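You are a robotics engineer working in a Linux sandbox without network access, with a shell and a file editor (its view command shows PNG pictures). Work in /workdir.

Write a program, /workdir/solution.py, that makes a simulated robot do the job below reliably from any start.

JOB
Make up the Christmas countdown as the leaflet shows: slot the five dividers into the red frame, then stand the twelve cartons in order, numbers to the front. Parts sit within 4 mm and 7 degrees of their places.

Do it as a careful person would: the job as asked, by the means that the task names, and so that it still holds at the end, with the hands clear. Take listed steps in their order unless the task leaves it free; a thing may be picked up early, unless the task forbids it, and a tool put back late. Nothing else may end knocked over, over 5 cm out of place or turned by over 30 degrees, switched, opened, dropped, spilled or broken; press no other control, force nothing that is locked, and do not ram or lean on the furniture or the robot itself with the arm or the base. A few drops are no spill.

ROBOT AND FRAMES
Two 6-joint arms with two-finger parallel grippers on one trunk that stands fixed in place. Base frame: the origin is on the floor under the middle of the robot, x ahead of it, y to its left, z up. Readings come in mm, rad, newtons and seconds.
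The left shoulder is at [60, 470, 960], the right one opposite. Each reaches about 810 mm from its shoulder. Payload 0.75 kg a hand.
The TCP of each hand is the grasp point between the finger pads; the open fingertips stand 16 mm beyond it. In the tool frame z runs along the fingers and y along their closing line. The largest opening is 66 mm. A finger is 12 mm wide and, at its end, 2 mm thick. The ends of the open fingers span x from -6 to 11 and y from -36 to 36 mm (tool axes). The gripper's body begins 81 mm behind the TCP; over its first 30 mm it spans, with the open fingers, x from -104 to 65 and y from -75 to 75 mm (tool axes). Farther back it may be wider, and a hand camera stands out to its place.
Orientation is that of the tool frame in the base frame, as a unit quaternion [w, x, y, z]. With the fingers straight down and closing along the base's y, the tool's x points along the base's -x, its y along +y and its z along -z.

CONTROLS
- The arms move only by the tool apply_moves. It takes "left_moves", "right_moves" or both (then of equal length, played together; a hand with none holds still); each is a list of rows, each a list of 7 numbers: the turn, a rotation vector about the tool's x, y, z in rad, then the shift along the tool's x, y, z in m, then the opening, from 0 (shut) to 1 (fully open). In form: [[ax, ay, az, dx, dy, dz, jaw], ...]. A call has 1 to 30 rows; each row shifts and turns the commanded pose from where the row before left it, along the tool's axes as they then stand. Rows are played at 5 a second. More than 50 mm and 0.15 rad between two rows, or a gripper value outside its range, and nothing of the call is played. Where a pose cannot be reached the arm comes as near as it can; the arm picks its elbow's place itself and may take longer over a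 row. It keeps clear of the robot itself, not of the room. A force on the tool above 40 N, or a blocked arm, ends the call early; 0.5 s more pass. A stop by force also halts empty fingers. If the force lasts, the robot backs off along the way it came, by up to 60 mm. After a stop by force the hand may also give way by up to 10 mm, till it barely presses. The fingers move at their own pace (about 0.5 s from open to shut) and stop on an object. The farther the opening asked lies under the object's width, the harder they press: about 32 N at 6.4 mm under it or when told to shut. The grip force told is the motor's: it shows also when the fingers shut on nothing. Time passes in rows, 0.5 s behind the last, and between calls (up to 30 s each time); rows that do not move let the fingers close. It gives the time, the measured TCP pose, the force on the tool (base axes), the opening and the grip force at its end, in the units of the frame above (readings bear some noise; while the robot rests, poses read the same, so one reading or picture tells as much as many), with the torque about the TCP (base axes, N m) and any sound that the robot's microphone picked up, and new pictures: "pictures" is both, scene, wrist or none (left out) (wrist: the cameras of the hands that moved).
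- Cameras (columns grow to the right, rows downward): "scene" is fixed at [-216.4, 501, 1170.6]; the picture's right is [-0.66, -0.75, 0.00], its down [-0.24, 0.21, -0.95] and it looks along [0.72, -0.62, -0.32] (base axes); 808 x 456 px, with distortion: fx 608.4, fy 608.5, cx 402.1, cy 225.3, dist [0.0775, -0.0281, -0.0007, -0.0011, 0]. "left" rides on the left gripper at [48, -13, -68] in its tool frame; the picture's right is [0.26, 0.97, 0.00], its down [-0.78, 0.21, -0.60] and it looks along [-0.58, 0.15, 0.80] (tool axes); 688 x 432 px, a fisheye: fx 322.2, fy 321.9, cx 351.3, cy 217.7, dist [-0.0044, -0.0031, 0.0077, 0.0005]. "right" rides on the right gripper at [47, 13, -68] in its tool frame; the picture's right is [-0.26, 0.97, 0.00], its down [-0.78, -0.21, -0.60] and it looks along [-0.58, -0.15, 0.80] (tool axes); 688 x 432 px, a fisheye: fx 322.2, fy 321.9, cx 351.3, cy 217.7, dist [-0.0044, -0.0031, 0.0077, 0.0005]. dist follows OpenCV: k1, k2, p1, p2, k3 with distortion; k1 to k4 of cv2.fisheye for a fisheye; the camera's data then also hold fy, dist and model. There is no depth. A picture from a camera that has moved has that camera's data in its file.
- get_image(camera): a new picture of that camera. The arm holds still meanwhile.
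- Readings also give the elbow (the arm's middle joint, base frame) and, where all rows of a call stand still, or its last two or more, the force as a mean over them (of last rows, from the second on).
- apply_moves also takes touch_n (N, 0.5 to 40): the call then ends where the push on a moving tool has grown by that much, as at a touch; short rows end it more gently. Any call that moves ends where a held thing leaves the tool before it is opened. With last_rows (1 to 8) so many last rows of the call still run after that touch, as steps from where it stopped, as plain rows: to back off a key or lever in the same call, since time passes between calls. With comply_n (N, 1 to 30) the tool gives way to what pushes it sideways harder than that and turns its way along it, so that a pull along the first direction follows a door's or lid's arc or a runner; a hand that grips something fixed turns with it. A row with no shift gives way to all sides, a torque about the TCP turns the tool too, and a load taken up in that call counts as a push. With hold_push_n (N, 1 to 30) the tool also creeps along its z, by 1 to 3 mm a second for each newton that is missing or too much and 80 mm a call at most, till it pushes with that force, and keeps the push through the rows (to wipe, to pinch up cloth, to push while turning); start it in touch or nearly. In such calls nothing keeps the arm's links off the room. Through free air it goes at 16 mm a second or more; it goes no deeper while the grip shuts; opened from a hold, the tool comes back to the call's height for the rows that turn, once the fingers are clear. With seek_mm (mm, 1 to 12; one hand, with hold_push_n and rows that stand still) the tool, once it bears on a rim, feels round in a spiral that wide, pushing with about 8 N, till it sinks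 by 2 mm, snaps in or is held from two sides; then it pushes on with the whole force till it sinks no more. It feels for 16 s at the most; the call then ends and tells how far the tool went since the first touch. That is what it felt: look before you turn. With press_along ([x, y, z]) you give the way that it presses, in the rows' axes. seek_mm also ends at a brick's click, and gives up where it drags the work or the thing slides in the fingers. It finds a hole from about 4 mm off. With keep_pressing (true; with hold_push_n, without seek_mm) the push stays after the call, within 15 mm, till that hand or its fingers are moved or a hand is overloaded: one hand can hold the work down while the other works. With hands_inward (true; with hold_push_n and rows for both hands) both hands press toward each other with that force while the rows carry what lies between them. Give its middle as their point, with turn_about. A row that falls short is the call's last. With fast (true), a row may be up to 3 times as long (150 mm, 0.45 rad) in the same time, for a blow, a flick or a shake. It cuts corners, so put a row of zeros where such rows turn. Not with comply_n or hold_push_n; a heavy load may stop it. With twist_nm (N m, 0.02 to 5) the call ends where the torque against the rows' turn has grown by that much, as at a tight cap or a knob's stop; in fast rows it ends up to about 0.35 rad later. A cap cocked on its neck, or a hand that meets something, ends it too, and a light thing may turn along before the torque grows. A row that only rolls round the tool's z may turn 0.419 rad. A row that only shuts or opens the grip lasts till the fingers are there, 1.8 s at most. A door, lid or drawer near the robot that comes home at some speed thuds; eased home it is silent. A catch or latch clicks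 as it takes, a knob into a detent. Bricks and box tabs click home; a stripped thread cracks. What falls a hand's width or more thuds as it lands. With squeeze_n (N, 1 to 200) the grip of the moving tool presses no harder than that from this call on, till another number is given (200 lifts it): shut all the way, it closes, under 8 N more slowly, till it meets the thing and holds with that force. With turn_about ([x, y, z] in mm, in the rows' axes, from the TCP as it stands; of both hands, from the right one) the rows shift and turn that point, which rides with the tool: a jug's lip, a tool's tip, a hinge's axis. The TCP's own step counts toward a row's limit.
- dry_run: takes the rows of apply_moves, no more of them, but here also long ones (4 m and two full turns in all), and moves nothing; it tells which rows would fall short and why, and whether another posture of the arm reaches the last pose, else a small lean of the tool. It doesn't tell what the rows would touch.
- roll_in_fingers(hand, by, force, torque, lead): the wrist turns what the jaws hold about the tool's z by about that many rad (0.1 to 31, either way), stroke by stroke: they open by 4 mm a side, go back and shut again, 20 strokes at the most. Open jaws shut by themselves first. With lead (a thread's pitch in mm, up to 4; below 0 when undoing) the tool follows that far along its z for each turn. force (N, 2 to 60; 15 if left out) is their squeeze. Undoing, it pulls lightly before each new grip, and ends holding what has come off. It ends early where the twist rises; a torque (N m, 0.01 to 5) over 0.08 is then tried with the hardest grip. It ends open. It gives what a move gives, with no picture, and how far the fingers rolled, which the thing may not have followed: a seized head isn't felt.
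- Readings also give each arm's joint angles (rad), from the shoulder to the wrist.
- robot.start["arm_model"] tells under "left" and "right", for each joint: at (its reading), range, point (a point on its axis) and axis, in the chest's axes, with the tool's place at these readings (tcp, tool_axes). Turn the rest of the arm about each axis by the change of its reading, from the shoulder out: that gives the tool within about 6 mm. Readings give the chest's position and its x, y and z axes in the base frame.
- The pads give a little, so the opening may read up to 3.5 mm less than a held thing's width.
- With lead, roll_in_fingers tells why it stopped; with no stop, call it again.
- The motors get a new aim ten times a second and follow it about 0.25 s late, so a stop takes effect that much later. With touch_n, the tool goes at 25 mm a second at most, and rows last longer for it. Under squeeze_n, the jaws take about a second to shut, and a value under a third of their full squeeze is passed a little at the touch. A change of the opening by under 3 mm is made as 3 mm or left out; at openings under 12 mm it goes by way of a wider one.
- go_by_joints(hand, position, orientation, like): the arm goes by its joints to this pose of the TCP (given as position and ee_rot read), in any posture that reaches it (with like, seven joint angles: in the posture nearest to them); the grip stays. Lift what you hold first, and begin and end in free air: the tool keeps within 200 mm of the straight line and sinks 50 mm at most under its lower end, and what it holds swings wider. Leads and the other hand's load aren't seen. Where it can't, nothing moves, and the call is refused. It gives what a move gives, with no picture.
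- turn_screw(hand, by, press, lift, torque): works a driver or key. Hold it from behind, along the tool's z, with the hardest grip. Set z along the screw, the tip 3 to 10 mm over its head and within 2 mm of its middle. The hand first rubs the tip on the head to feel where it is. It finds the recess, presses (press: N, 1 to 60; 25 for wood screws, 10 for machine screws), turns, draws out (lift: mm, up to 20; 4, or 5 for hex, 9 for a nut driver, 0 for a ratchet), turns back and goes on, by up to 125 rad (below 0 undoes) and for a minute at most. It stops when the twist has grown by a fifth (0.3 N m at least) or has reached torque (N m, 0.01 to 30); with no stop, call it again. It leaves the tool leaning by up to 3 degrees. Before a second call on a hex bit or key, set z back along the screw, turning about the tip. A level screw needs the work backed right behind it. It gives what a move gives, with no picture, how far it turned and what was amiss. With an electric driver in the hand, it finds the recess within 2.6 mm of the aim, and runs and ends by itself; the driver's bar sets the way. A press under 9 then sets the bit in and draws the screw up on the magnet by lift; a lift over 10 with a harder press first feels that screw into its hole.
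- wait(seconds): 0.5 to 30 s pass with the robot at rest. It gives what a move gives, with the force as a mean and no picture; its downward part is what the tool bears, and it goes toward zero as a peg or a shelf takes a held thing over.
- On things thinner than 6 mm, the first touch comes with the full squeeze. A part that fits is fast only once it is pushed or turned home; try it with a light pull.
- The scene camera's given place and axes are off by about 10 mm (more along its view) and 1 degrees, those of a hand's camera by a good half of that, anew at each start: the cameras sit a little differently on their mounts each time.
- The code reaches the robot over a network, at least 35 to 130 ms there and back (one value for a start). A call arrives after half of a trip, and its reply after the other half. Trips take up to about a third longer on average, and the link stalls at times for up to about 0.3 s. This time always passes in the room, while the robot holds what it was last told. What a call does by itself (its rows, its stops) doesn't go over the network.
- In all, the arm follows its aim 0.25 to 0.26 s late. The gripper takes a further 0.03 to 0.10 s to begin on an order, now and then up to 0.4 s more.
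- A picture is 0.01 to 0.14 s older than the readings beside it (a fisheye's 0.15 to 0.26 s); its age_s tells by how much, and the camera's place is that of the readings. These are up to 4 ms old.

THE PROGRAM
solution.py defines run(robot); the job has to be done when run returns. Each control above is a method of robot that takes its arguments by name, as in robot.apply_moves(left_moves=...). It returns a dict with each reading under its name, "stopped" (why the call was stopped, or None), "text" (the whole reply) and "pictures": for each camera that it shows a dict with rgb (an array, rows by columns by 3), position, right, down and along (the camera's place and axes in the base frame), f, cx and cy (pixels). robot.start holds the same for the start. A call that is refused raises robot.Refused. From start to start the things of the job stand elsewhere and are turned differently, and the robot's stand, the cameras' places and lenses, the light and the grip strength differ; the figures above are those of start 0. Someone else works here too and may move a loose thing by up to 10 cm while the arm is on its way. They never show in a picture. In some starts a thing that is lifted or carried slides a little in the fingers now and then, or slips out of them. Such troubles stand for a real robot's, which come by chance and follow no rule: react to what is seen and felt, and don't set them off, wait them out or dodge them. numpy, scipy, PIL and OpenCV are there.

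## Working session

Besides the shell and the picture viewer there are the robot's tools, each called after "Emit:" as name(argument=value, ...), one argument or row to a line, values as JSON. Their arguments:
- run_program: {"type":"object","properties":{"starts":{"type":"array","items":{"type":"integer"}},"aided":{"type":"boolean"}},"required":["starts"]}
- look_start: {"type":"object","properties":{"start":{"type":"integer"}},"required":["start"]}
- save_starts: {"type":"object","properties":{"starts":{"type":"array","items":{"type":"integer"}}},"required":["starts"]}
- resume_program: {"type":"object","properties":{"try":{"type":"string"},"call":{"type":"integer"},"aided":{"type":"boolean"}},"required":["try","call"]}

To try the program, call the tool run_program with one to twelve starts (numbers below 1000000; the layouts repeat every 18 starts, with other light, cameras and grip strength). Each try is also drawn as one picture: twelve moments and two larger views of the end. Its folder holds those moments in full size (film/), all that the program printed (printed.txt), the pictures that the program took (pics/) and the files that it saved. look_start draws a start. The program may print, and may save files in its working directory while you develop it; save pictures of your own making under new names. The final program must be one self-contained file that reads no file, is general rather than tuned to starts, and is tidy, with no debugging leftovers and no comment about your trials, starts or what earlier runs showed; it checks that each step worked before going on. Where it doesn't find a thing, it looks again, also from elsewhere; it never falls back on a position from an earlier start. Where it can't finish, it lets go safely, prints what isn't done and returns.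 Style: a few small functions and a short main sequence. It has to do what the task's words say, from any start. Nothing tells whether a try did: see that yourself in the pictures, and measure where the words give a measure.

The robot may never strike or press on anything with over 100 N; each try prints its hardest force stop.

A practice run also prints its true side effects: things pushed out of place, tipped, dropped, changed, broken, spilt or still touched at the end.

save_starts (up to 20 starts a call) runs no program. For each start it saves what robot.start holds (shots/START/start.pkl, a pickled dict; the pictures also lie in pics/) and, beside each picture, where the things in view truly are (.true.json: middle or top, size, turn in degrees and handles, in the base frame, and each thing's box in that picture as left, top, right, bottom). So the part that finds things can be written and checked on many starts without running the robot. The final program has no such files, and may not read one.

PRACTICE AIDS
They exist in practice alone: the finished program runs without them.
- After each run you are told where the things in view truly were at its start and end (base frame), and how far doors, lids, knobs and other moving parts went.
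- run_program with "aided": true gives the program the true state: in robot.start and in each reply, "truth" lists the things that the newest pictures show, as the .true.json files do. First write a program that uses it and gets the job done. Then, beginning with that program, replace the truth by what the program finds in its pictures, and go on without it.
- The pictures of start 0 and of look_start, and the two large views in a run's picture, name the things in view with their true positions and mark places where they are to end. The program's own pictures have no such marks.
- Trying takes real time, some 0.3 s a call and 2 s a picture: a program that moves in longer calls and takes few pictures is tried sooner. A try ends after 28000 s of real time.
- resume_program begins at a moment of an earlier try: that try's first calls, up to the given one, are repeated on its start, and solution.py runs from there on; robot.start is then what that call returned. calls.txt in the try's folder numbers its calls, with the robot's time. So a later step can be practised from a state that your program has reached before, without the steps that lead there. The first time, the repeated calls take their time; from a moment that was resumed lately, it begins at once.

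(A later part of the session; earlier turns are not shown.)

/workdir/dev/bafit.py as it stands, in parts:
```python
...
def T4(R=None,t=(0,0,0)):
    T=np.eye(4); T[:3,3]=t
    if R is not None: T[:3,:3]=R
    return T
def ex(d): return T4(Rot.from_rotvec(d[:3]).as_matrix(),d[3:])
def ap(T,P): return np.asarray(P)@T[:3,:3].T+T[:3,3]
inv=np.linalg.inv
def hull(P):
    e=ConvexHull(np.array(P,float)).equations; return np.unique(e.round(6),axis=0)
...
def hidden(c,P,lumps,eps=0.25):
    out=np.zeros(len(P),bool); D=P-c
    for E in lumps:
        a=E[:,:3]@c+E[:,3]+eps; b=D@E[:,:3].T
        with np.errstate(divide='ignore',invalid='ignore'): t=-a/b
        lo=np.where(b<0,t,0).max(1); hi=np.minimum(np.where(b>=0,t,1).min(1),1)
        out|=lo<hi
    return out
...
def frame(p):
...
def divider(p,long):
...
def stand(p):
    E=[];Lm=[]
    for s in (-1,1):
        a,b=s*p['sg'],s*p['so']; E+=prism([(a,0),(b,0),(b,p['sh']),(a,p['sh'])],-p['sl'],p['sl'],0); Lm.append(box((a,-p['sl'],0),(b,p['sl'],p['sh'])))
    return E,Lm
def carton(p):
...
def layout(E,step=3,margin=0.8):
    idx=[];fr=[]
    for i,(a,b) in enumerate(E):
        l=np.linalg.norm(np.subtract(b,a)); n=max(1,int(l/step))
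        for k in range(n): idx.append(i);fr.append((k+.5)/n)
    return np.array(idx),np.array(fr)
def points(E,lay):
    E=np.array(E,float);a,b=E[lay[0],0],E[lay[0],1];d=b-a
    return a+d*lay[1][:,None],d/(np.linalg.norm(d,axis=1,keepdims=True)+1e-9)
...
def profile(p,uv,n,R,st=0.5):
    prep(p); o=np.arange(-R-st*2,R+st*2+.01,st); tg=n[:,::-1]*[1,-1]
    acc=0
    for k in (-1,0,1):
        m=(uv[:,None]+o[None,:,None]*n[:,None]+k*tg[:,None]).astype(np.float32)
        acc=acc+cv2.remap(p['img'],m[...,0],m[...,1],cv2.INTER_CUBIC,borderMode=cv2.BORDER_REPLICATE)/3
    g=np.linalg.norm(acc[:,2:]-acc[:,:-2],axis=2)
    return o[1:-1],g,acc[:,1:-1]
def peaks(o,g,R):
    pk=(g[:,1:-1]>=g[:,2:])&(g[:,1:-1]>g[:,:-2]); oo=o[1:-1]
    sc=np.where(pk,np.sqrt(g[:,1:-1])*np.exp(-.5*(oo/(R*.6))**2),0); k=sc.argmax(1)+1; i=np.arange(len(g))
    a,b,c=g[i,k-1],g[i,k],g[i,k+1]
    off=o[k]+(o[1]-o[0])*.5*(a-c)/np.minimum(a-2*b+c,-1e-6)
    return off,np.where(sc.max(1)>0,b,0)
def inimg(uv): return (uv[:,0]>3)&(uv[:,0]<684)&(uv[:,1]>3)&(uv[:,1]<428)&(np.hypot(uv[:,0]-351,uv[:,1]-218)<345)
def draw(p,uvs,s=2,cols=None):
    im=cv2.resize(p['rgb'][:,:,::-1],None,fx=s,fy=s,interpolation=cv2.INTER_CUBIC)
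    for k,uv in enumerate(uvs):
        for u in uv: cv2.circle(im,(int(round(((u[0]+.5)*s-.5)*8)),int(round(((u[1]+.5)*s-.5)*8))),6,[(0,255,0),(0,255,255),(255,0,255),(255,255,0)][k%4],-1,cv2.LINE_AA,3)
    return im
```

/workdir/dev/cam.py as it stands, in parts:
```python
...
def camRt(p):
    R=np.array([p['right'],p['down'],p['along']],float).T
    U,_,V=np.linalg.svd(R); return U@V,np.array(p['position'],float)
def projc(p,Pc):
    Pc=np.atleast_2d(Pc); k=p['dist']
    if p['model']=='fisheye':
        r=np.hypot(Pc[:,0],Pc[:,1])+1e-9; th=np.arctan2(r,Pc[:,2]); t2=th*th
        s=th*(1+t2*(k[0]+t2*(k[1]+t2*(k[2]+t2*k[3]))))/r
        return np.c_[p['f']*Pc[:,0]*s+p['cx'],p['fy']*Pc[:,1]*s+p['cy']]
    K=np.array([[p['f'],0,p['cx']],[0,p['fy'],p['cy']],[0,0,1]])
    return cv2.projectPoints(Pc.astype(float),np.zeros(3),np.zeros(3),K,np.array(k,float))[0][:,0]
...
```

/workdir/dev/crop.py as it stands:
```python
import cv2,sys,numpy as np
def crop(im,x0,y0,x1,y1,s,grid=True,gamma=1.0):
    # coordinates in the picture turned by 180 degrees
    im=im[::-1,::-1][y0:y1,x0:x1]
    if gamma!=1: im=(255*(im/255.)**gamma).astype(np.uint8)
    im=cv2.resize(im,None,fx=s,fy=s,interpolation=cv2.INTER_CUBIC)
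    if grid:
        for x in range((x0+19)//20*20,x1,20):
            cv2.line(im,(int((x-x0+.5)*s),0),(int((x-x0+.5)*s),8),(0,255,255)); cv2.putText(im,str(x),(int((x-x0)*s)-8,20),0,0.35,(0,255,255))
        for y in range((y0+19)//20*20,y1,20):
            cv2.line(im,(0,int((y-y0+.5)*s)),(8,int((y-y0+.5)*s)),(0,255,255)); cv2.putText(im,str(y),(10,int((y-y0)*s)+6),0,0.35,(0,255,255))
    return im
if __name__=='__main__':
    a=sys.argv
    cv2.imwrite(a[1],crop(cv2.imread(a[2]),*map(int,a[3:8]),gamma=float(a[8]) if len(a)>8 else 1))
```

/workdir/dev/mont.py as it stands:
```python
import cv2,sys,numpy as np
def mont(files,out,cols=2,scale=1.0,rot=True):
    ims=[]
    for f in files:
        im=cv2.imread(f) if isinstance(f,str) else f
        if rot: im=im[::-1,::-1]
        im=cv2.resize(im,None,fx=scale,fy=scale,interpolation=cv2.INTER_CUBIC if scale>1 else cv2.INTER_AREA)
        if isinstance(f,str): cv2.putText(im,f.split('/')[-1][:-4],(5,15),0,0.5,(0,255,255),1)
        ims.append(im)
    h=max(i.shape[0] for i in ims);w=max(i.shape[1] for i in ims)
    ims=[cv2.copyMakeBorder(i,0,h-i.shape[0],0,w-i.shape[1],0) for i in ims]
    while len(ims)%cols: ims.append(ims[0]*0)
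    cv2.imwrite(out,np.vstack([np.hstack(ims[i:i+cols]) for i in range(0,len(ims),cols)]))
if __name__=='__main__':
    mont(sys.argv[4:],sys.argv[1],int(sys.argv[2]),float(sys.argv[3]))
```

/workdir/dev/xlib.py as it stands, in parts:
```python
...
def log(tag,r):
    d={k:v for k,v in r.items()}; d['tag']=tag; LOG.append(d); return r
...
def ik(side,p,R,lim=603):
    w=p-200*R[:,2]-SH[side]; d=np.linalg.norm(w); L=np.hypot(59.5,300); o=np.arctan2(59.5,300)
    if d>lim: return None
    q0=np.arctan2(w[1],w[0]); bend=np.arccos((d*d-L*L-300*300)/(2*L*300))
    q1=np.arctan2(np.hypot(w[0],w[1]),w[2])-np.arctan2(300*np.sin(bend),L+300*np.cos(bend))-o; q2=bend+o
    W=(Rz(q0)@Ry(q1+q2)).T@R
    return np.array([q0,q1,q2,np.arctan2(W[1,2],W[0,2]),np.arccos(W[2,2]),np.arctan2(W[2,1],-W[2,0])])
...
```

View /workdir/dev/a.png

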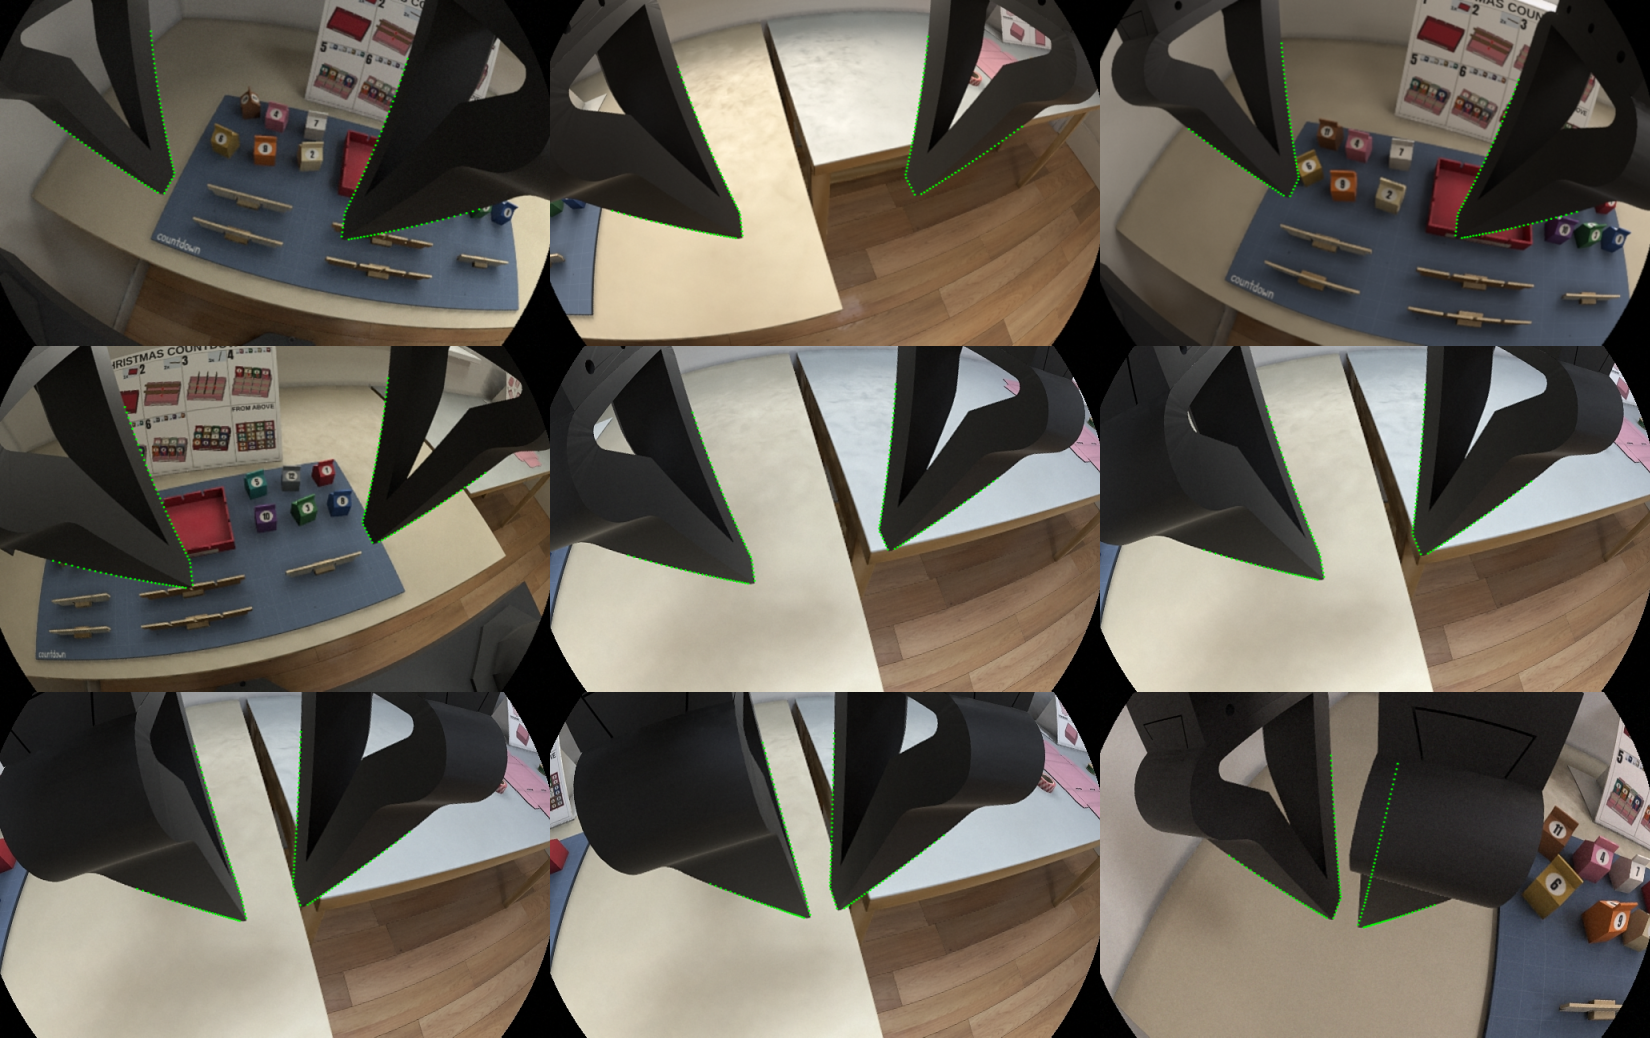

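```bash
cd /workdir/dev; cat >> bafit.py <<'EOF'
TAPER=[(-.6,0,16),(9.3,0,16),(-.6,2,16),(9.3,2,16),(21.5,5.5,-40),(20.8,27.3,-42),(-26,7,-53),(-20,27,-42)]
KNUCK=[(x,y,z) for x,z in [(21,-41),(26,-46),(28.5,-51),(28.5,-56),(25,-61),(25,-90),(-26,-90),(-26,-53)] for y in (6,28)]
def fingers(w,T=np.eye(4),grow=0.8):
    out=[]
    for s in (-1,1):
        for V in (TAPER,KNUCK):
            E=hull(ap(T,np.array(V)*[1,s,1]+[0,s*w/2,0])); E[:,3]-=grow; out.append(E)
    return out
def mv(lumps,T): return [E@inv(T) for E in lumps]
EOF
cat > ba.py <<'EOF'
from bafit import *
from xlib import q2R
from mont import mont
import fing
V,M=pickle.load(open('fing.pkl','rb'))
NOM={v['side']:v['T'] for v in fing.views}
def mount(start,side):
    d=M[(start,side)];C=NOM[side].copy(); C[:3,:3]=Rot.from_rotvec(d[:3]).as_matrix()@C[:3,:3]; C[:3,3]+=d[3:]; return C
PAR=dict(fx=64.5,fy=85.5,fh=29,ft=3,ff=3,px=42,py=42,nw=4,nd=13,ch=1.5,chz=2,lL=90,lB=81,lH=26,lS=13,ld=13,sL=69,sB=60,sH=26,sS=13,sd=13,dt=3,sw=4,dch=1.5,dchz=2,ssw=4,sch=.5,schz=1,sg=1.9,so=10,sh=8,sl=18,cw=18,cl=18,ce=31,cr=46,ct=1.5,cH=58,cf=17,cc=11,cR=10)
def Z(x,y,yaw=0): return T4(Rot.from_euler('z',yaw,degrees=True).as_matrix(),(x,y,746))
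OBJ=[('frame',Z(513,80)),('long',Z(383,80)),('long',Z(328,80)),('short',Z(393,305)),('short',Z(333,305)),('short',Z(373,-145))]
OBJ+=[('stand',T.copy()) for k,T in OBJ[1:]]
for x,y,a in [(573,-220,-85),(488,230,-98),(507,-133,-43),(573,305,-94),(583,-80,-63),(508,389,-132),(573,230,-85),(488,-220,-98),(488,305,-78),(488,-70,-94),(590,371,60),(573,-145,-100)]: OBJ.append(('carton',Z(x,y,a+90)))
def shapes(p): return dict(frame=frame(p),long=divider(p,1),short=divider(p,0),stand=stand(p),carton=carton(p))
SH=shapes(PAR);LAY={k:layout(v[0],2.5) for k,v in SH.items()}
def getviews(run,start):
    out=[]
    for r in pickle.load(open(f'../runs/{run}/log.pkl','rb')):
        s=r.get('side')
        if not s or not r.get('pictures'): continue
        p=r['pictures'][s];R,t=camRt(p); tool=T4(R,t)@inv(NOM[s]); tool[:3,3]=r[s+'_position']
        out.append(dict(p=p,tag=r['tag'],side=s,w=r[s+'_width'],tool=tool,mount=mount(start,s),T=tool@mount(start,s),r=r))
    return out
def scene(SH,objs):
    P=[];D=[];I=[];K=[];Lm=[]
    pts={k:points(v[0],LAY[k]) for k,v in SH.items()}
    for i,(k,T) in enumerate(objs):
        a,d=pts[k];P.append(ap(T,a));D.append(d@T[:3,:3].T);I+= [i]*len(a); Lm+=mv(SH[k][1],T)
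    return np.vstack(P),np.vstack(D),np.array(I),Lm
def geo(p,T,P,D):
    Ci=inv(T);uv=projc(p,ap(Ci,P));t=projc(p,ap(Ci,P+D*.1))-uv;l=np.linalg.norm(t,axis=1,keepdims=True)
    return uv,t[:,::-1]*[1,-1]/l,l[:,0]*10
def visible(v,P,D,Lm,far=330):
    T=v['T'];uv,n,l=geo(v['p'],T,P,D); d=np.linalg.norm(P-T[:3,3],axis=1)
    idx=np.flatnonzero(inimg(uv)&(ap(inv(T),P)[:,2]>0)&(d<far)&(l*d/322>.35))
    return idx[~hidden(T[:3,3],P[idx],Lm+fingers(v['w'],T@inv(v['mount'])))]
def jac(p,T,P,n):
    Pc=ap(inv(T),P);uv=projc(p,Pc)
    return np.stack([((projc(p,ap(inv(ex(e*h)),Pc))-uv)*n).sum(1)/h for e,h in zip(np.eye(6),[1e-4]*3+[1e-2]*3)],1)
def coarse(v,P,D,Lm,rng):
    from scipy.ndimage import gaussian_filter1d
    for R,sd in ((30,1),(10,.3)):
        i=visible(v,P,D,Lm);i=i[rng.permutation(len(i))[:700]];uv,n,_=geo(v['p'],v['T'],P[i],D[i]);J=jac(v['p'],v['T'],P[i],n)
        o,g,c=profile(v['p'],uv,n,R,1);g=g/(c.mean(2)+25);S=g/(g+.1);S-=gaussian_filter1d(S,5,axis=1)
        C=np.diag(np.array([.04,.04,.04,5,5,5])*sd)**2;mu=np.zeros(6)
        for sig in ([4,3,2,1.5,1,1] if R==30 else [1.5,1,.7,.7]):
            X=rng.multivariate_normal(mu,C,2500);B=gaussian_filter1d(S,sig,axis=1)
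            sc=B[np.arange(len(i)),np.clip(np.rint(X@J.T-o[0]).astype(int),0,len(o)-1)].mean(1)
            top=X[np.argsort(-sc)[:40]];mu=top[:5].mean(0);C=np.cov(top.T)*1.3
        v['T']=v['T']@ex(mu)
def measure(v,P,D,Lm,R):
    i=visible(v,P,D,Lm);uv,n,_=geo(v['p'],v['T'],P[i],D[i]);o,g,c=profile(v['p'],uv,n,R);off,st=peaks(o,g,R)
    from scipy.spatial import cKDTree
    pr=cKDTree(uv).query_pairs(6,output_type='ndarray');d=uv[pr[:,0]]-uv[pr[:,1]];dn=np.abs((d*n[pr[:,0]]).sum(1))
    bad=pr[(np.abs((n[pr[:,0]]*n[pr[:,1]]).sum(1))>.9)&(dn>.5)&(dn<3.2)].ravel()
    w=np.clip(st/c.mean((1,2))/.15,0,1);w[bad]*=.1
    v.update(i=i,n=n,q=uv+n*off[:,None],wt=w)
def refine(v,P,D,Lm,Rs=(3,2,1.5)):
    for R in Rs:
        measure(v,P,D,Lm,R)
        for it in range(4):
            uv=projc(v['p'],ap(inv(v['T']),P[v['i']]));r=((v['q']-uv)*v['n']).sum(1);J=jac(v['p'],v['T'],P[v['i']],v['n']);w=v['wt']/(1+(r/(R/3))**2)
            v['T']=v['T']@ex(np.linalg.solve(J.T@(J*w[:,None]),J.T@(w*r)))
    v['fit']=(v['wt']*(np.abs(r)<.7)).sum()/v['wt'].sum()
if __name__=='__main__':
    views=[v for v in getviews('005_start9',9) if v['tag'] in('frame','side')]
    P,D,I,Lm=scene(SH,OBJ);rng=np.random.default_rng(0)
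    for v in views:
        T0=v['T'].copy();coarse(v,P,D,Lm,rng);refine(v,P,D,Lm)
        E=v['T']@inv(v['mount']);print(v['side'],v['tag'],round(v['fit'],2),E[:3,3]-v['tool'][:3,3],np.degrees(Rot.from_matrix(E[:3,:3]@v['tool'][:3,:3].T).as_rotvec()))
    pickle.dump([v['T'] for v in views],open('ba_T.pkl','wb'))
    mont([draw(v['p'],[geo(v['p'],v['T'],P[v['i']],D[v['i']])[0]],1.2) for v in [views[k] for k in (0,1,31,32,61,66)]],'a.png',2,1)
EOF
time python3 ba.py | awk 'NR%3==0'
```

```text
right frame 0.94 [-1.76  1.55 -0.27] [-2.03 -2.28  3.51]
right frame 0.93 [-1.62  3.84 -0.26] [-1.7  -2.29  3.79]
right frame 0.91 [-0.64  2.27 -0.82] [-0.94 -2.87  3.48]
right frame 0.94 [-1.04  4.54  0.18] [-2.3  -1.78  3.74]
right frame 0.86 [0.2  2.6  0.34] [-1.58 -2.18  3.69]
right frame 0.9 [-0.96  2.5  -0.35] [-1.26 -3.04  3.25]
right frame 0.92 [-0.16  1.65 -0.93] [-0.75 -3.25  2.75]
right frame 0.92 [-0.58  1.88 -1.28] [-0.4  -2.98  3.12]
right frame 0.91 [-0.55  3.78 -1.23] [-1.38 -2.    3.83]
right frame 0.91 [-0.72  2.22 -0.3 ] [-1.14 -3.06  3.34]
left frame 0.88 [ 2.12  3.91 -2.47] [0.71 0.76 1.61]
left frame 0.93 [ 2.37  5.88 -2.61] [0.93 0.74 1.85]
left frame 0.93 [ 1.3   5.19 -4.45] [1.17 0.99 1.24]
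left frame 0.91 [ 1.06  3.73 -3.48] [0.92 1.52 1.04]
left frame 0.88 [ 3.6   4.05 -1.72] [0.4  0.16 2.15]
left frame 0.87 [ 2.02  3.14 -2.33] [0.67 1.24 1.59]
left frame 0.87 [ 1.73  3.39 -1.82] [0.88 0.92 1.76]
left frame 0.92 [ 2.15  6.25 -2.07] [0.79 0.48 2.03]
left frame 0.9 [ 3.41  6.23 -1.56] [0.35 0.33 2.21]
left frame 0.91 [ 1.26  5.45 -2.06] [0.91 0.65 1.81]
right side 0.84 [-0.41  2.28 -0.15] [-1.27 -0.82  4.4 ]
right side 0.88 [ 1.4   0.92 -1.36] [-0.24 -1.13  4.22]
right side 0.78 [-0.03  2.14 -0.98] [-1.41 -1.11  4.27]
right side 0.88 [-0.2   2.55 -0.18] [-1.86 -1.27  4.05]
right side 0.79 [ 1.35  0.42 -0.42] [-0.32 -1.11  4.2 ]
real	0m20.652s
user	0m36.476s
sys	0m1.401s
```

View /workdir/dev/a.png

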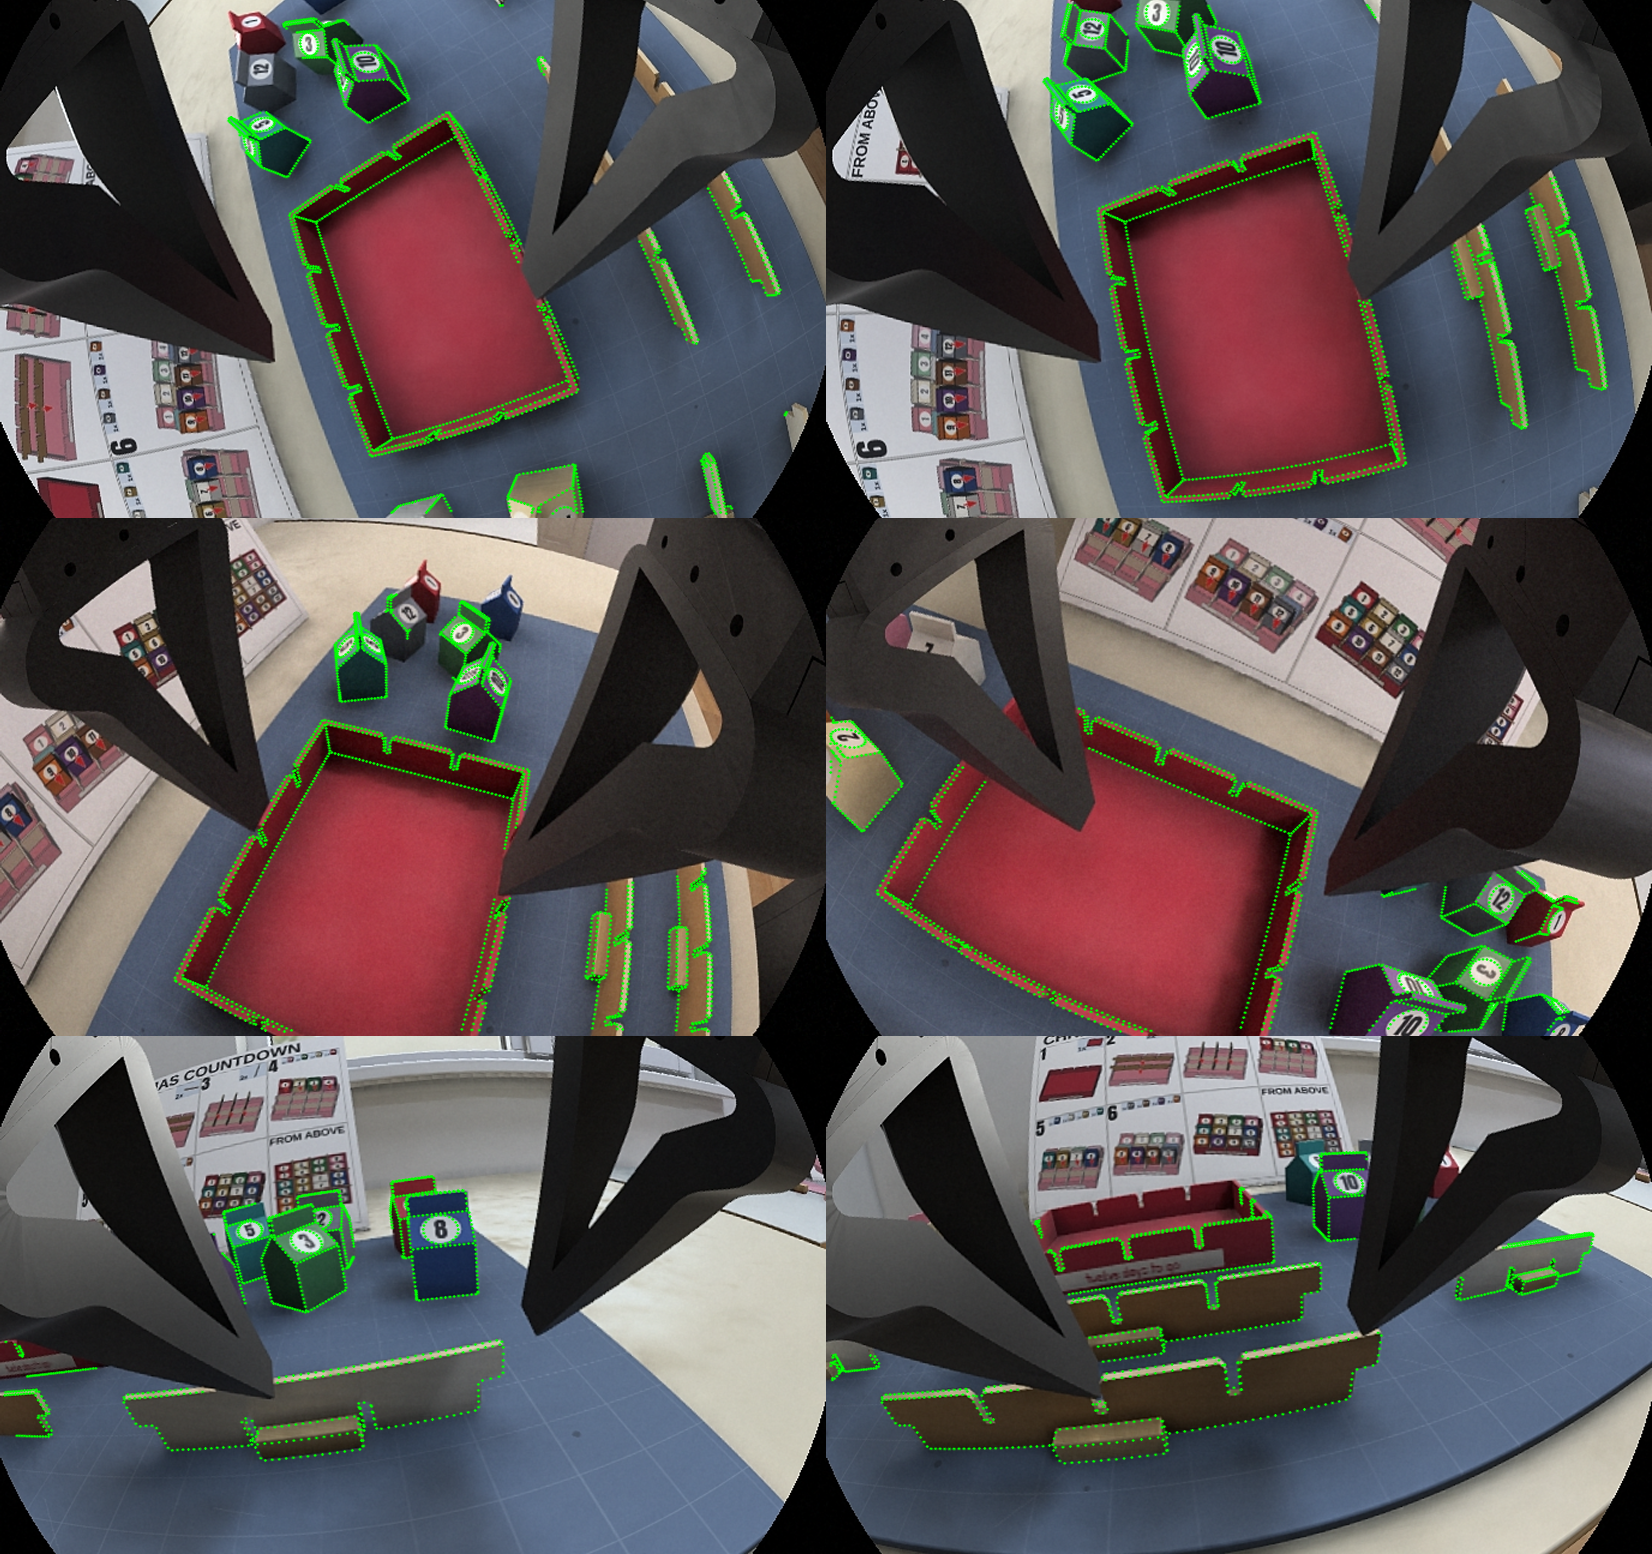

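```bash
cd /workdir/dev; cat > ba2.py <<'EOF'
from ba import *
import ba
views=[v for v in getviews('005_start9',9) if v['tag'] in('frame','side')]
for v,T in zip(views,pickle.load(open('ba_T.pkl','rb'))): v['T']=T
names=[k for k in PAR if k not in('lL','sL','lH','sH','cH','sch','schz')]
PAR.update(cR=12,cc=11.3)
objs=list(OBJ); free=[0]+list(range(3,6))+list(range(6,len(OBJ)))
def build(x):
    p=dict(PAR);p.update(zip(names,x));o=list(objs)
    for k,d in zip(free,x[len(names):].reshape(-1,3)): o[k]=(o[k][0],o[k][1]@ex([0,0,d[2]/50,d[0],d[1],0]))
    return scene(shapes(p),o),p,o
x=np.r_[[PAR[k] for k in names],np.zeros(3*len(free))];x0=x.copy()
for R in (4,3,3,2,2,1.5,1.5):
    (P,D,I,Lm),p,o=build(x)
    dP=np.stack([(build(x+e*.01)[0][0]-P)/.01 for e in np.eye(len(x))],2)
    H=np.eye(len(x))*.1;b=(x0-x)*.1;keep=[]
    for v in views:
        refine(v,P,D,Lm,(2,));measure(v,P,D,Lm,R);i=v['i']
        uv=projc(v['p'],ap(inv(v['T']),P[i]));r=((v['q']-uv)*v['n']).sum(1);J=jac(v['p'],v['T'],P[i],v['n']);w=v['wt']/(1+(r/(R/3))**2)
        Js=np.einsum('na,nak->nk',-J[:,3:]@v['T'][:3,:3].T,dP[i])
        A=J.T@(J*w[:,None]);B=J.T@(Js*w[:,None]);K=np.linalg.solve(A,B)
        H+=Js.T@(Js*w[:,None])-B.T@K;b+=Js.T@(w*r)-K.T@(J.T@(w*r))
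    x=x+np.linalg.solve(H,b);print(R,np.mean([v['fit'] for v in views]))
(P,D,I,Lm),p,o=build(x)
sd=np.sqrt(np.diag(inv(H)))*.3
print(', '.join(f'{k}={a:.2f}±{s:.2f}' for k,a,s in zip(names,x,sd)));print([(k,T[:2,3].round(1).tolist(),round(float(np.degrees(np.arctan2(T[1,0],T[0,0]))),1)) for k,T in o])
pickle.dump((p,o),open('shape.pkl','wb'))
from crop import crop
def show(k,x0,y0,x1,y1,s):
    v=views[k];im=draw(v['p'],[geo(v['p'],v['T'],P[v['i']],D[v['i']])[0]],s)[::-1,::-1];return im[y0*s:y1*s,x0*s:x1*s]
cv2.imwrite('a.png',np.vstack([show(61,90,220,440,360,4),show(66,130,230,480,370,4),show(68,10,280,360,400,4)]))
EOF
time python3 ba2.py
```

```text
left [ 47.52 -12.92 -68.4 ] [-0.5438, -0.4181, 1.2638]
right [ 47.83  12.71 -67.09] [-0.4478, -0.5825, 1.7594]
4 0.86555576
3 0.9211303
3 0.92399424
2 0.92346704
2 0.9247025
1.5 0.9247425
1.5 0.92516565
fx=64.76±0.01, fy=85.79±0.01, fh=28.89±0.01, ft=3.14±0.00, ff=2.83±0.01, px=42.11±0.02, py=42.09±0.01, nw=3.80±0.01, nd=13.12±0.02, ch=1.62±0.01, chz=2.71±0.03, lB=81.99±0.02, lS=13.24±0.02, ld=13.50±0.02, sB=60.93±0.03, sS=13.22±0.04, sd=13.17±0.06, dt=3.14±0.01, sw=3.75±0.02, dch=1.64±0.02, dchz=2.75±0.04, ssw=3.72±0.07, sg=2.07±0.01, so=9.61±0.01, sh=8.42±0.01, sl=17.84±0.01, cw=18.02±0.00, cl=18.13±0.01, ce=31.93±0.01, cr=45.87±0.01, ct=1.48±0.00, cf=17.87±0.01, cc=10.99±0.01, cR=10.74±0.01
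[('frame', [513.3, 80.2], -0.0), ('long', [383.0, 80.0], 0.0), ('long', [328.0, 80.0], 0.0), ('short', [393.0, 305.5], -0.0), ('short', [333.0, 305.3], -0.1), ('short', [373.0, -145.2], 0.0), ('stand', [383.2, 79.9], -0.0), ('stand', [328.0, 79.9], 0.1), ('stand', [393.1, 305.6], -0.2), ('stand', [333.2, 305.7], -0.6), ('stand', [373.2, -145.3], -0.0), ('carton', [573.5, -220.8], 5.2), ('carton', [488.3, 230.5], -8.0), ('carton', [507.3, -133.4], 46.4), ('carton', [573.5, 305.8], -4.1), ('carton', [583.5, -80.3], 26.7), ('carton', [508.3, 390.2], -42.2), ('carton', [573.5, 230.6], 4.9), ('carton', [488.3, -220.7], -7.9), ('carton', [488.2, 305.8], 12.0), ('carton', [488.2, -70.2], -4.0), ('carton', [590.6, 372.0], 149.6), ('carton', [573.5, -145.6], -13.9)]
real	0m33.562s
user	1m3.586s
sys	0m0.284s
```

View /workdir/dev/a.png

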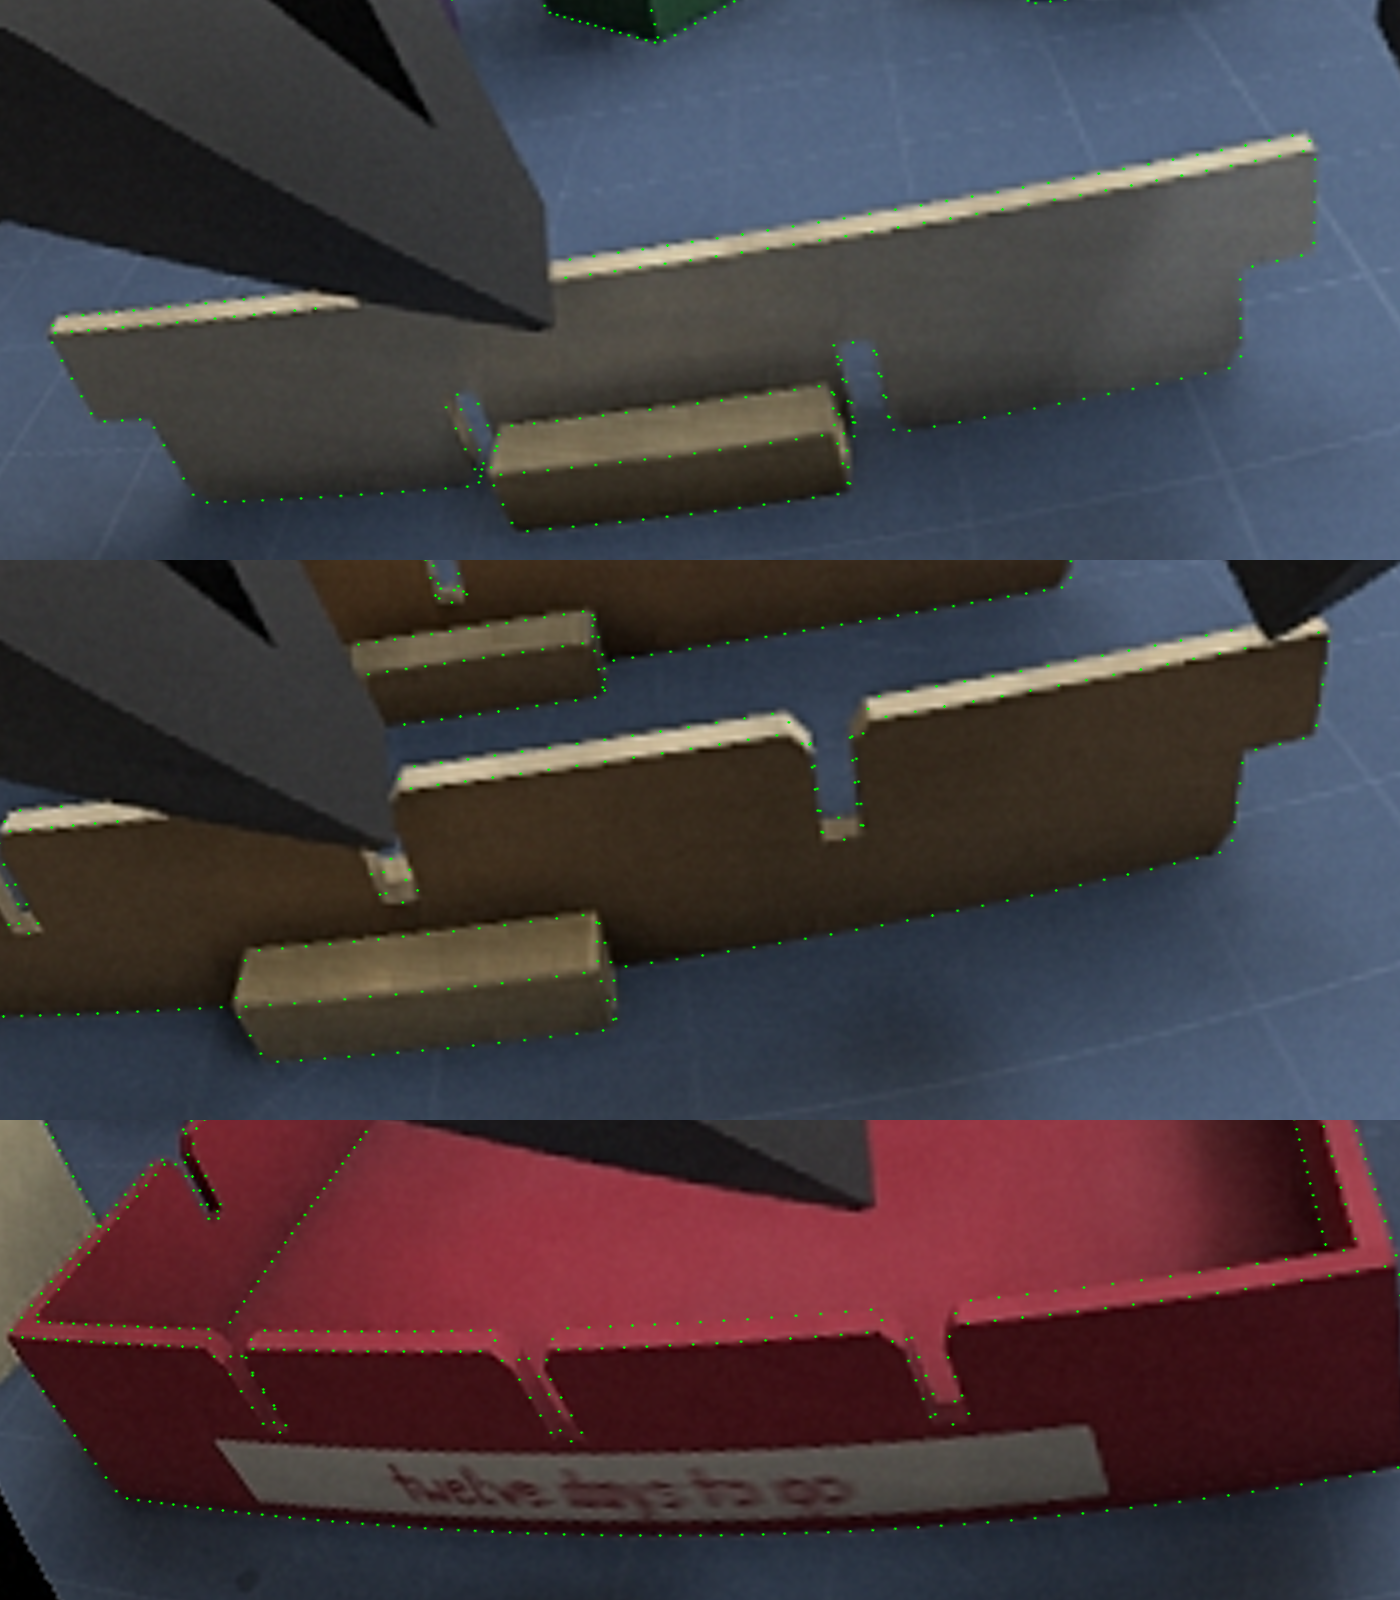

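```bash
cd /workdir/dev; cat > ba3.py <<'EOF'
from ba import *
import xlib
views=[v for v in getviews('005_start9',9)]
p,o=pickle.load(open('shape.pkl','rb'))
p.update(fx=64.55,fy=85.55,fh=28.9,ft=3.1,ff=2.9,px=42,py=42,cw=18,cl=18.05,cf=17.85)
objs=OBJ[:-1]
P,D,I,Lm=scene(shapes(p),objs);rng=np.random.default_rng(0)
out=[]
for v in views:
    coarse(v,P,D,Lm,rng);refine(v,P,D,Lm,(3,2,1.5,1.5))
    out.append(dict(side=v['side'],tag=v['tag'],fit=v['fit'],true=v['T']@inv(v['mount']),read=v['tool'],cmd=v['r']['cmd']))
pickle.dump(out,open('err9.pkl','wb'))
EOF
python3 ba3.py; cat > t8.py <<'EOF'
from bafit import *
import xlib
from xlib import Ry,Rz,SH
out=pickle.load(open('err9.pkl','rb'))
def chain(side,q):
    Ts=[T4(None,SH[side])]
    for k,(off,ax) in enumerate([((0,0,0),Rz),((0,0,0),Ry),((59.5,0,300),Ry),((0,0,300),Rz),((0,0,0),Ry),((0,0,0),Rz)]): Ts.append(Ts[-1]@T4(ax(q[k]),off))
    return Ts[1:],Ts[-1]@T4(None,(0,0,200))
def twist(side,q):
    Ts,E=chain(side,q);J=[]
    for T,a in zip(Ts,[2,1,1,2,1,2]): J.append(np.r_[T[:3,a],np.cross(T[:3,a],E[:3,3]-T[:3,3])])
    return np.array(J).T,Ts,E
for side in ('right','left'):
    V=[v for v in out if v['side']==side and v['fit']>.75]
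    Y=[];X=[];pq=None;sg=np.zeros(6)
    for v in V:
        q=xlib.ik(side,v['read'][:3,3],v['read'][:3,:3],607);J,Ts,E=twist(side,q)
        y=np.r_[Rot.from_matrix(v['true'][:3,:3]@v['read'][:3,:3].T).as_rotvec(),v['true'][:3,3]-v['read'][:3,3]]
        if pq is not None: sg=np.clip(sg+(q-pq)/.003,-1,1)
        pq=q;R=E[:3,:3]
        tool=np.block([[R,0*R],[0*R,R]]); w=Ts[4][:3,3]
        def grav(k):
            cs=[(Ts[1][:3,3]+Ts[2][:3,3])/2,(Ts[2][:3,3]+w)/2,w+R[:,2]*90];ms=[.8,.7,.9]
            return sum(np.cross(c-Ts[k][:3,3],[0,0,-m])@J[:3,k] for c,m in list(zip(cs,ms))[max(0,min(k-1,2)):])/500
        X.append(dict(off=J,tool=tool,shift=np.eye(6)[:,3:],base=np.vstack([np.eye(3),np.cross(np.eye(3),E[:3,3]-SH[side]).T])[:,:2],grav=np.stack([J[:,k]*grav(k) for k in (1,2,3,4)],1),back=J*sg,gain=J*q));Y.append(y);v['y']=y
    Y=np.array(Y);W=np.array([200,200,200,1,1,1.])
    print(side,len(V))
    for ks in (['off','shift'],['off','shift','tool'],['off','shift','tool','grav'],['off','shift','tool','grav','back'],['off','shift','tool','grav','back','gain','base']):
        A=np.concatenate([np.concatenate([x[k] for k in ks],1)*W[:,None] for x in X]);b=(Y*W).ravel()
        pr=np.concatenate([{'off':[.03]*6,'tool':[.03]*3+[3]*3,'shift':[5]*3,'base':[.01]*2,'grav':[.03]*4,'back':[.005]*6,'gain':[.02]*6}[k] for k in ks])
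        c=np.linalg.solve(A.T@A+np.diag(.3/pr)**2,A.T@b);r=(b-A@c).reshape(-1,6)/W
        print(ks,np.degrees(r[:,:3].std(0)),r[:,3:].std(0));print('   ',np.where(pr<1,c*1000,c).round(1))
    if side=='left':
        for v in V:
            if v['tag'] in('stair2','stair1'): print(v['tag'],v['read'][:3,3],np.degrees(v['y'][:3]),v['y'][3:])
EOF
python3 t8.py
```

```text
left [ 47.52 -12.92 -68.4 ] [-0.5438, -0.4181, 1.2638]
right [ 47.83  12.71 -67.09] [-0.4478, -0.5825, 1.7594]
right 105
['off', 'shift'] [0.09 0.09 0.08] [0.44 0.54 0.61]
    [  4.3  -3.9   7.5 -16.8 -15.2 -62.8  -1.1   1.   -1.1]
['off', 'shift', 'tool'] [0.05 0.07 0.07] [0.26 0.32 0.52]
    [  4.5  -2.4   8.7 -17.2 -16.6 -31.4  -1.    0.6  -0.5   1.1  -2.3 -31.4  -1.    0.2  -0.4]
['off', 'shift', 'tool', 'grav'] [0.05 0.07 0.06] [0.27 0.27 0.52]
    [  4.3  -4.7  12.1 -17.2 -15.  -31.4  -1.1   0.7  -0.7   0.9  -2.3 -31.4  -1.1   0.2  -0.6   1.6  -6.2   2.1 -25.6]
['off', 'shift', 'tool', 'grav', 'back'] [0.05 0.07 0.06] [0.27 0.26 0.49]
    [  4.2  -5.1  13.2 -17.2 -15.  -31.5  -1.2   0.8  -0.8   0.8  -2.2 -31.5  -1.1   0.2  -0.7   1.7  -7.3   0.5 -26.2  -0.1  -0.2  -0.5  -0.2  -0.3  -0.3]
['off', 'shift', 'tool', 'grav', 'back', 'gain', 'base'] [0.04 0.05 0.05] [0.22 0.2  0.25]
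    [  4.5   2.4  13.5 -12.8 -16.8 -31.1  -0.8  -0.    0.2  -0.4  -2.1 -31.1  -0.9   0.3  -0.2   3.3  -9.3   1.3  -9.6  -0.   -0.2  -0.4  -0.2  -0.2  -0.2   1.
  -2.   -0.4  -0.3   0.2   0.2   1.   -8.9]
left 91
['off', 'shift'] [0.11 0.08 0.06] [0.4  0.52 0.51]
    [  3.2 -12.5  11.8   0.7  25.3 -24.7   5.3  -2.3  -4.1]
['off', 'shift', 'tool'] [0.05 0.05 0.06] [0.3  0.23 0.41]
    [  5.1  -1.4   2.    1.7  24.5 -11.6   3.1  -2.   -1.2   1.   -1.9 -11.6  -1.1   0.3  -0.2]
['off', 'shift', 'tool', 'grav'] [0.04 0.04 0.06] [0.27 0.24 0.38]
    [  4.5  13.3 -22.    2.4  24.  -11.9   2.8  -1.5  -0.3   1.2  -1.5 -11.9  -1.    0.3  -0.2  -6.2  27.3 -15.7   4.3]
['off', 'shift', 'tool', 'grav', 'back'] [0.04 0.04 0.06] [0.25 0.24 0.37]
    [  4.5  13.7 -16.7   2.3  23.7 -11.9   2.8  -1.5  -0.3   1.2  -1.5 -11.9  -1.    0.3  -0.3  -6.3  20.3 -15.9  12.2  -0.1  -0.   -0.4  -0.1  -0.   -0.1]
['off', 'shift', 'tool', 'grav', 'back', 'gain', 'base'] [0.03 0.03 0.05] [0.21 0.21 0.3 ]
    [  3.   11.9  -7.2  -1.2  24.  -12.6   3.3  -0.2   0.1   1.3  -1.6 -12.6  -1.    0.2   0.1  -3.8   2.2  -9.6  15.6  -0.1  -0.1  -0.4  -0.1  -0.   -0.    0.7
   2.8   1.5  -0.2   0.5  -0.4   1.2  -5.4]
stair2 [556.3  98.9 841.3] [0.38 1.84 0.76] [ 0.54  1.65 -0.91]
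stair2 [555.7  99.4 841.2] [0.43 1.85 0.77] [ 0.35  1.42 -0.98]
stair2 [554.4  99.7 841.2] [0.45 1.88 0.77] [ 0.62  1.44 -1.08]
stair2 [553.3 100.1 841.2] [0.43 1.87 0.76] [ 0.54  1.67 -1.22]
stair2 [553.  100.3 841.4] [0.43 1.86 0.76] [ 0.46  1.68 -1.21]
stair2 [552.4 100.8 842.6] [0.46 1.86 0.77] [ 0.48  1.47 -0.98]
stair2 [551.8 101.3 843. ] [0.45 1.85 0.75] [ 0.41  1.38 -1.18]
stair2 [551.5 101.2 844.4] [0.45 1.87 0.76] [ 0.58  1.54 -1.43]
stair2 [551.5 101.4 845.5] [0.45 1.85 0.76] [ 0.36  1.48 -1.2 ]
stair2 [551.2 101.6 847.2] [0.49 1.85 0.76] [ 0.44  1.43 -1.19]
stair2 [552.4 101.  849.6] [0.47 1.85 0.75] [ 0.35  1.47 -0.94]
stair2 [552.7 100.9 850. ] [0.46 1.86 0.75] [ 0.38  1.45 -0.85]
stair2 [554.4 100.5 850.7] [0.45 1.85 0.76] [ 0.32  1.3  -1.05]
stair2 [555.1 100.1 851. ] [0.46 1.87 0.77] [ 0.26  1.52 -1.19]
stair2 [556.3  99.7 851. ] [0.44 1.85 0.77] [ 0.31  1.49 -1.05]
stair2 [557.1  99.1 850.8] [0.43 1.85 0.75] [ 0.27  1.68 -0.79]
stair2 [557.   99.1 848.8] [0.4  1.79 0.77] [ 0.88  1.49 -0.05]
stair2 [557.2  99.3 847.3] [0.41 1.84 0.77] [0.62 1.35 0.11]
stair2 [557.1  99.3 845.3] [0.41 1.83 0.78] [ 0.52  1.44 -0.22]
stair2 [556.7  99.5 842.4] [0.43 1.86 0.73] [ 0.32  1.43 -0.81]
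stair1 [556.1 100.4 840.1] [0.43 1.87 0.75] [ 0.36  1.45 -0.71]
stair1 [555.7 102.8 837.5] [0.43 1.85 0.75] [ 0.42  1.27 -0.88]
stair1 [555.4 104.8 835.7] [0.33 1.74 0.8 ] [ 1.14  1.06 -0.12]
stair1 [554.9 107.  832.4] [0.38 1.86 0.76] [ 0.36  1.38 -0.81]
stair1 [554.8 108.6 831.3] [0.39 1.87 0.74] [ 0.35  1.42 -1.06]
stair1 [554.9 108.7 831.3] [0.4  1.89 0.73] [ 0.35  1.36 -1.04]
stair1 [555.1 107.5 832.2] [0.42 1.93 0.78] [ 0.4   2.1  -1.19]
stair1 [555.7 105.7 835.3] [0.37 1.87 0.76] [ 0.49  1.57 -1.13]
stair1 [555.2 103.2 836.9] [0.41 1.88 0.76] [ 0.65  1.52 -1.1 ]
stair1 [556.  101.5 839.1] [0.4  1.86 0.74] [ 0.44  1.59 -0.92]
stair1 [555.3  99.5 838.8] [0.44 1.92 0.71] [ 0.04  1.56 -1.34]
stair1 [555.1  97.1 838.7] [0.46 1.86 0.77] [ 0.52  1.6  -0.99]
stair1 [555.9  95.6 839.3] [0.44 1.87 0.76] [ 0.36  1.48 -0.9 ]
stair1 [554.7  93.2 839. ] [0.46 1.89 0.8 ] [ 0.89  1.88 -1.1 ]
stair1 [555.5  91.2 838.7] [0.48 1.85 0.75] [ 0.4   1.86 -1.35]
stair1 [555.6  91.1 838.6] [0.48 1.86 0.75] [ 0.3   1.58 -0.95]
stair1 [556.   92.1 838. ] [0.45 1.84 0.73] [-0.07  1.3  -1.01]
stair1 [554.7  94.6 834. ] [0.45 1.85 0.72] [ 0.21  1.28 -1.04]
stair1 [554.1  97.5 830.4] [0.47 1.86 0.73] [ 0.22  1.07 -0.98]
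stair1 [553.7 100.  827.9] [0.46 1.87 0.72] [ 0.17  1.   -1.14]
```

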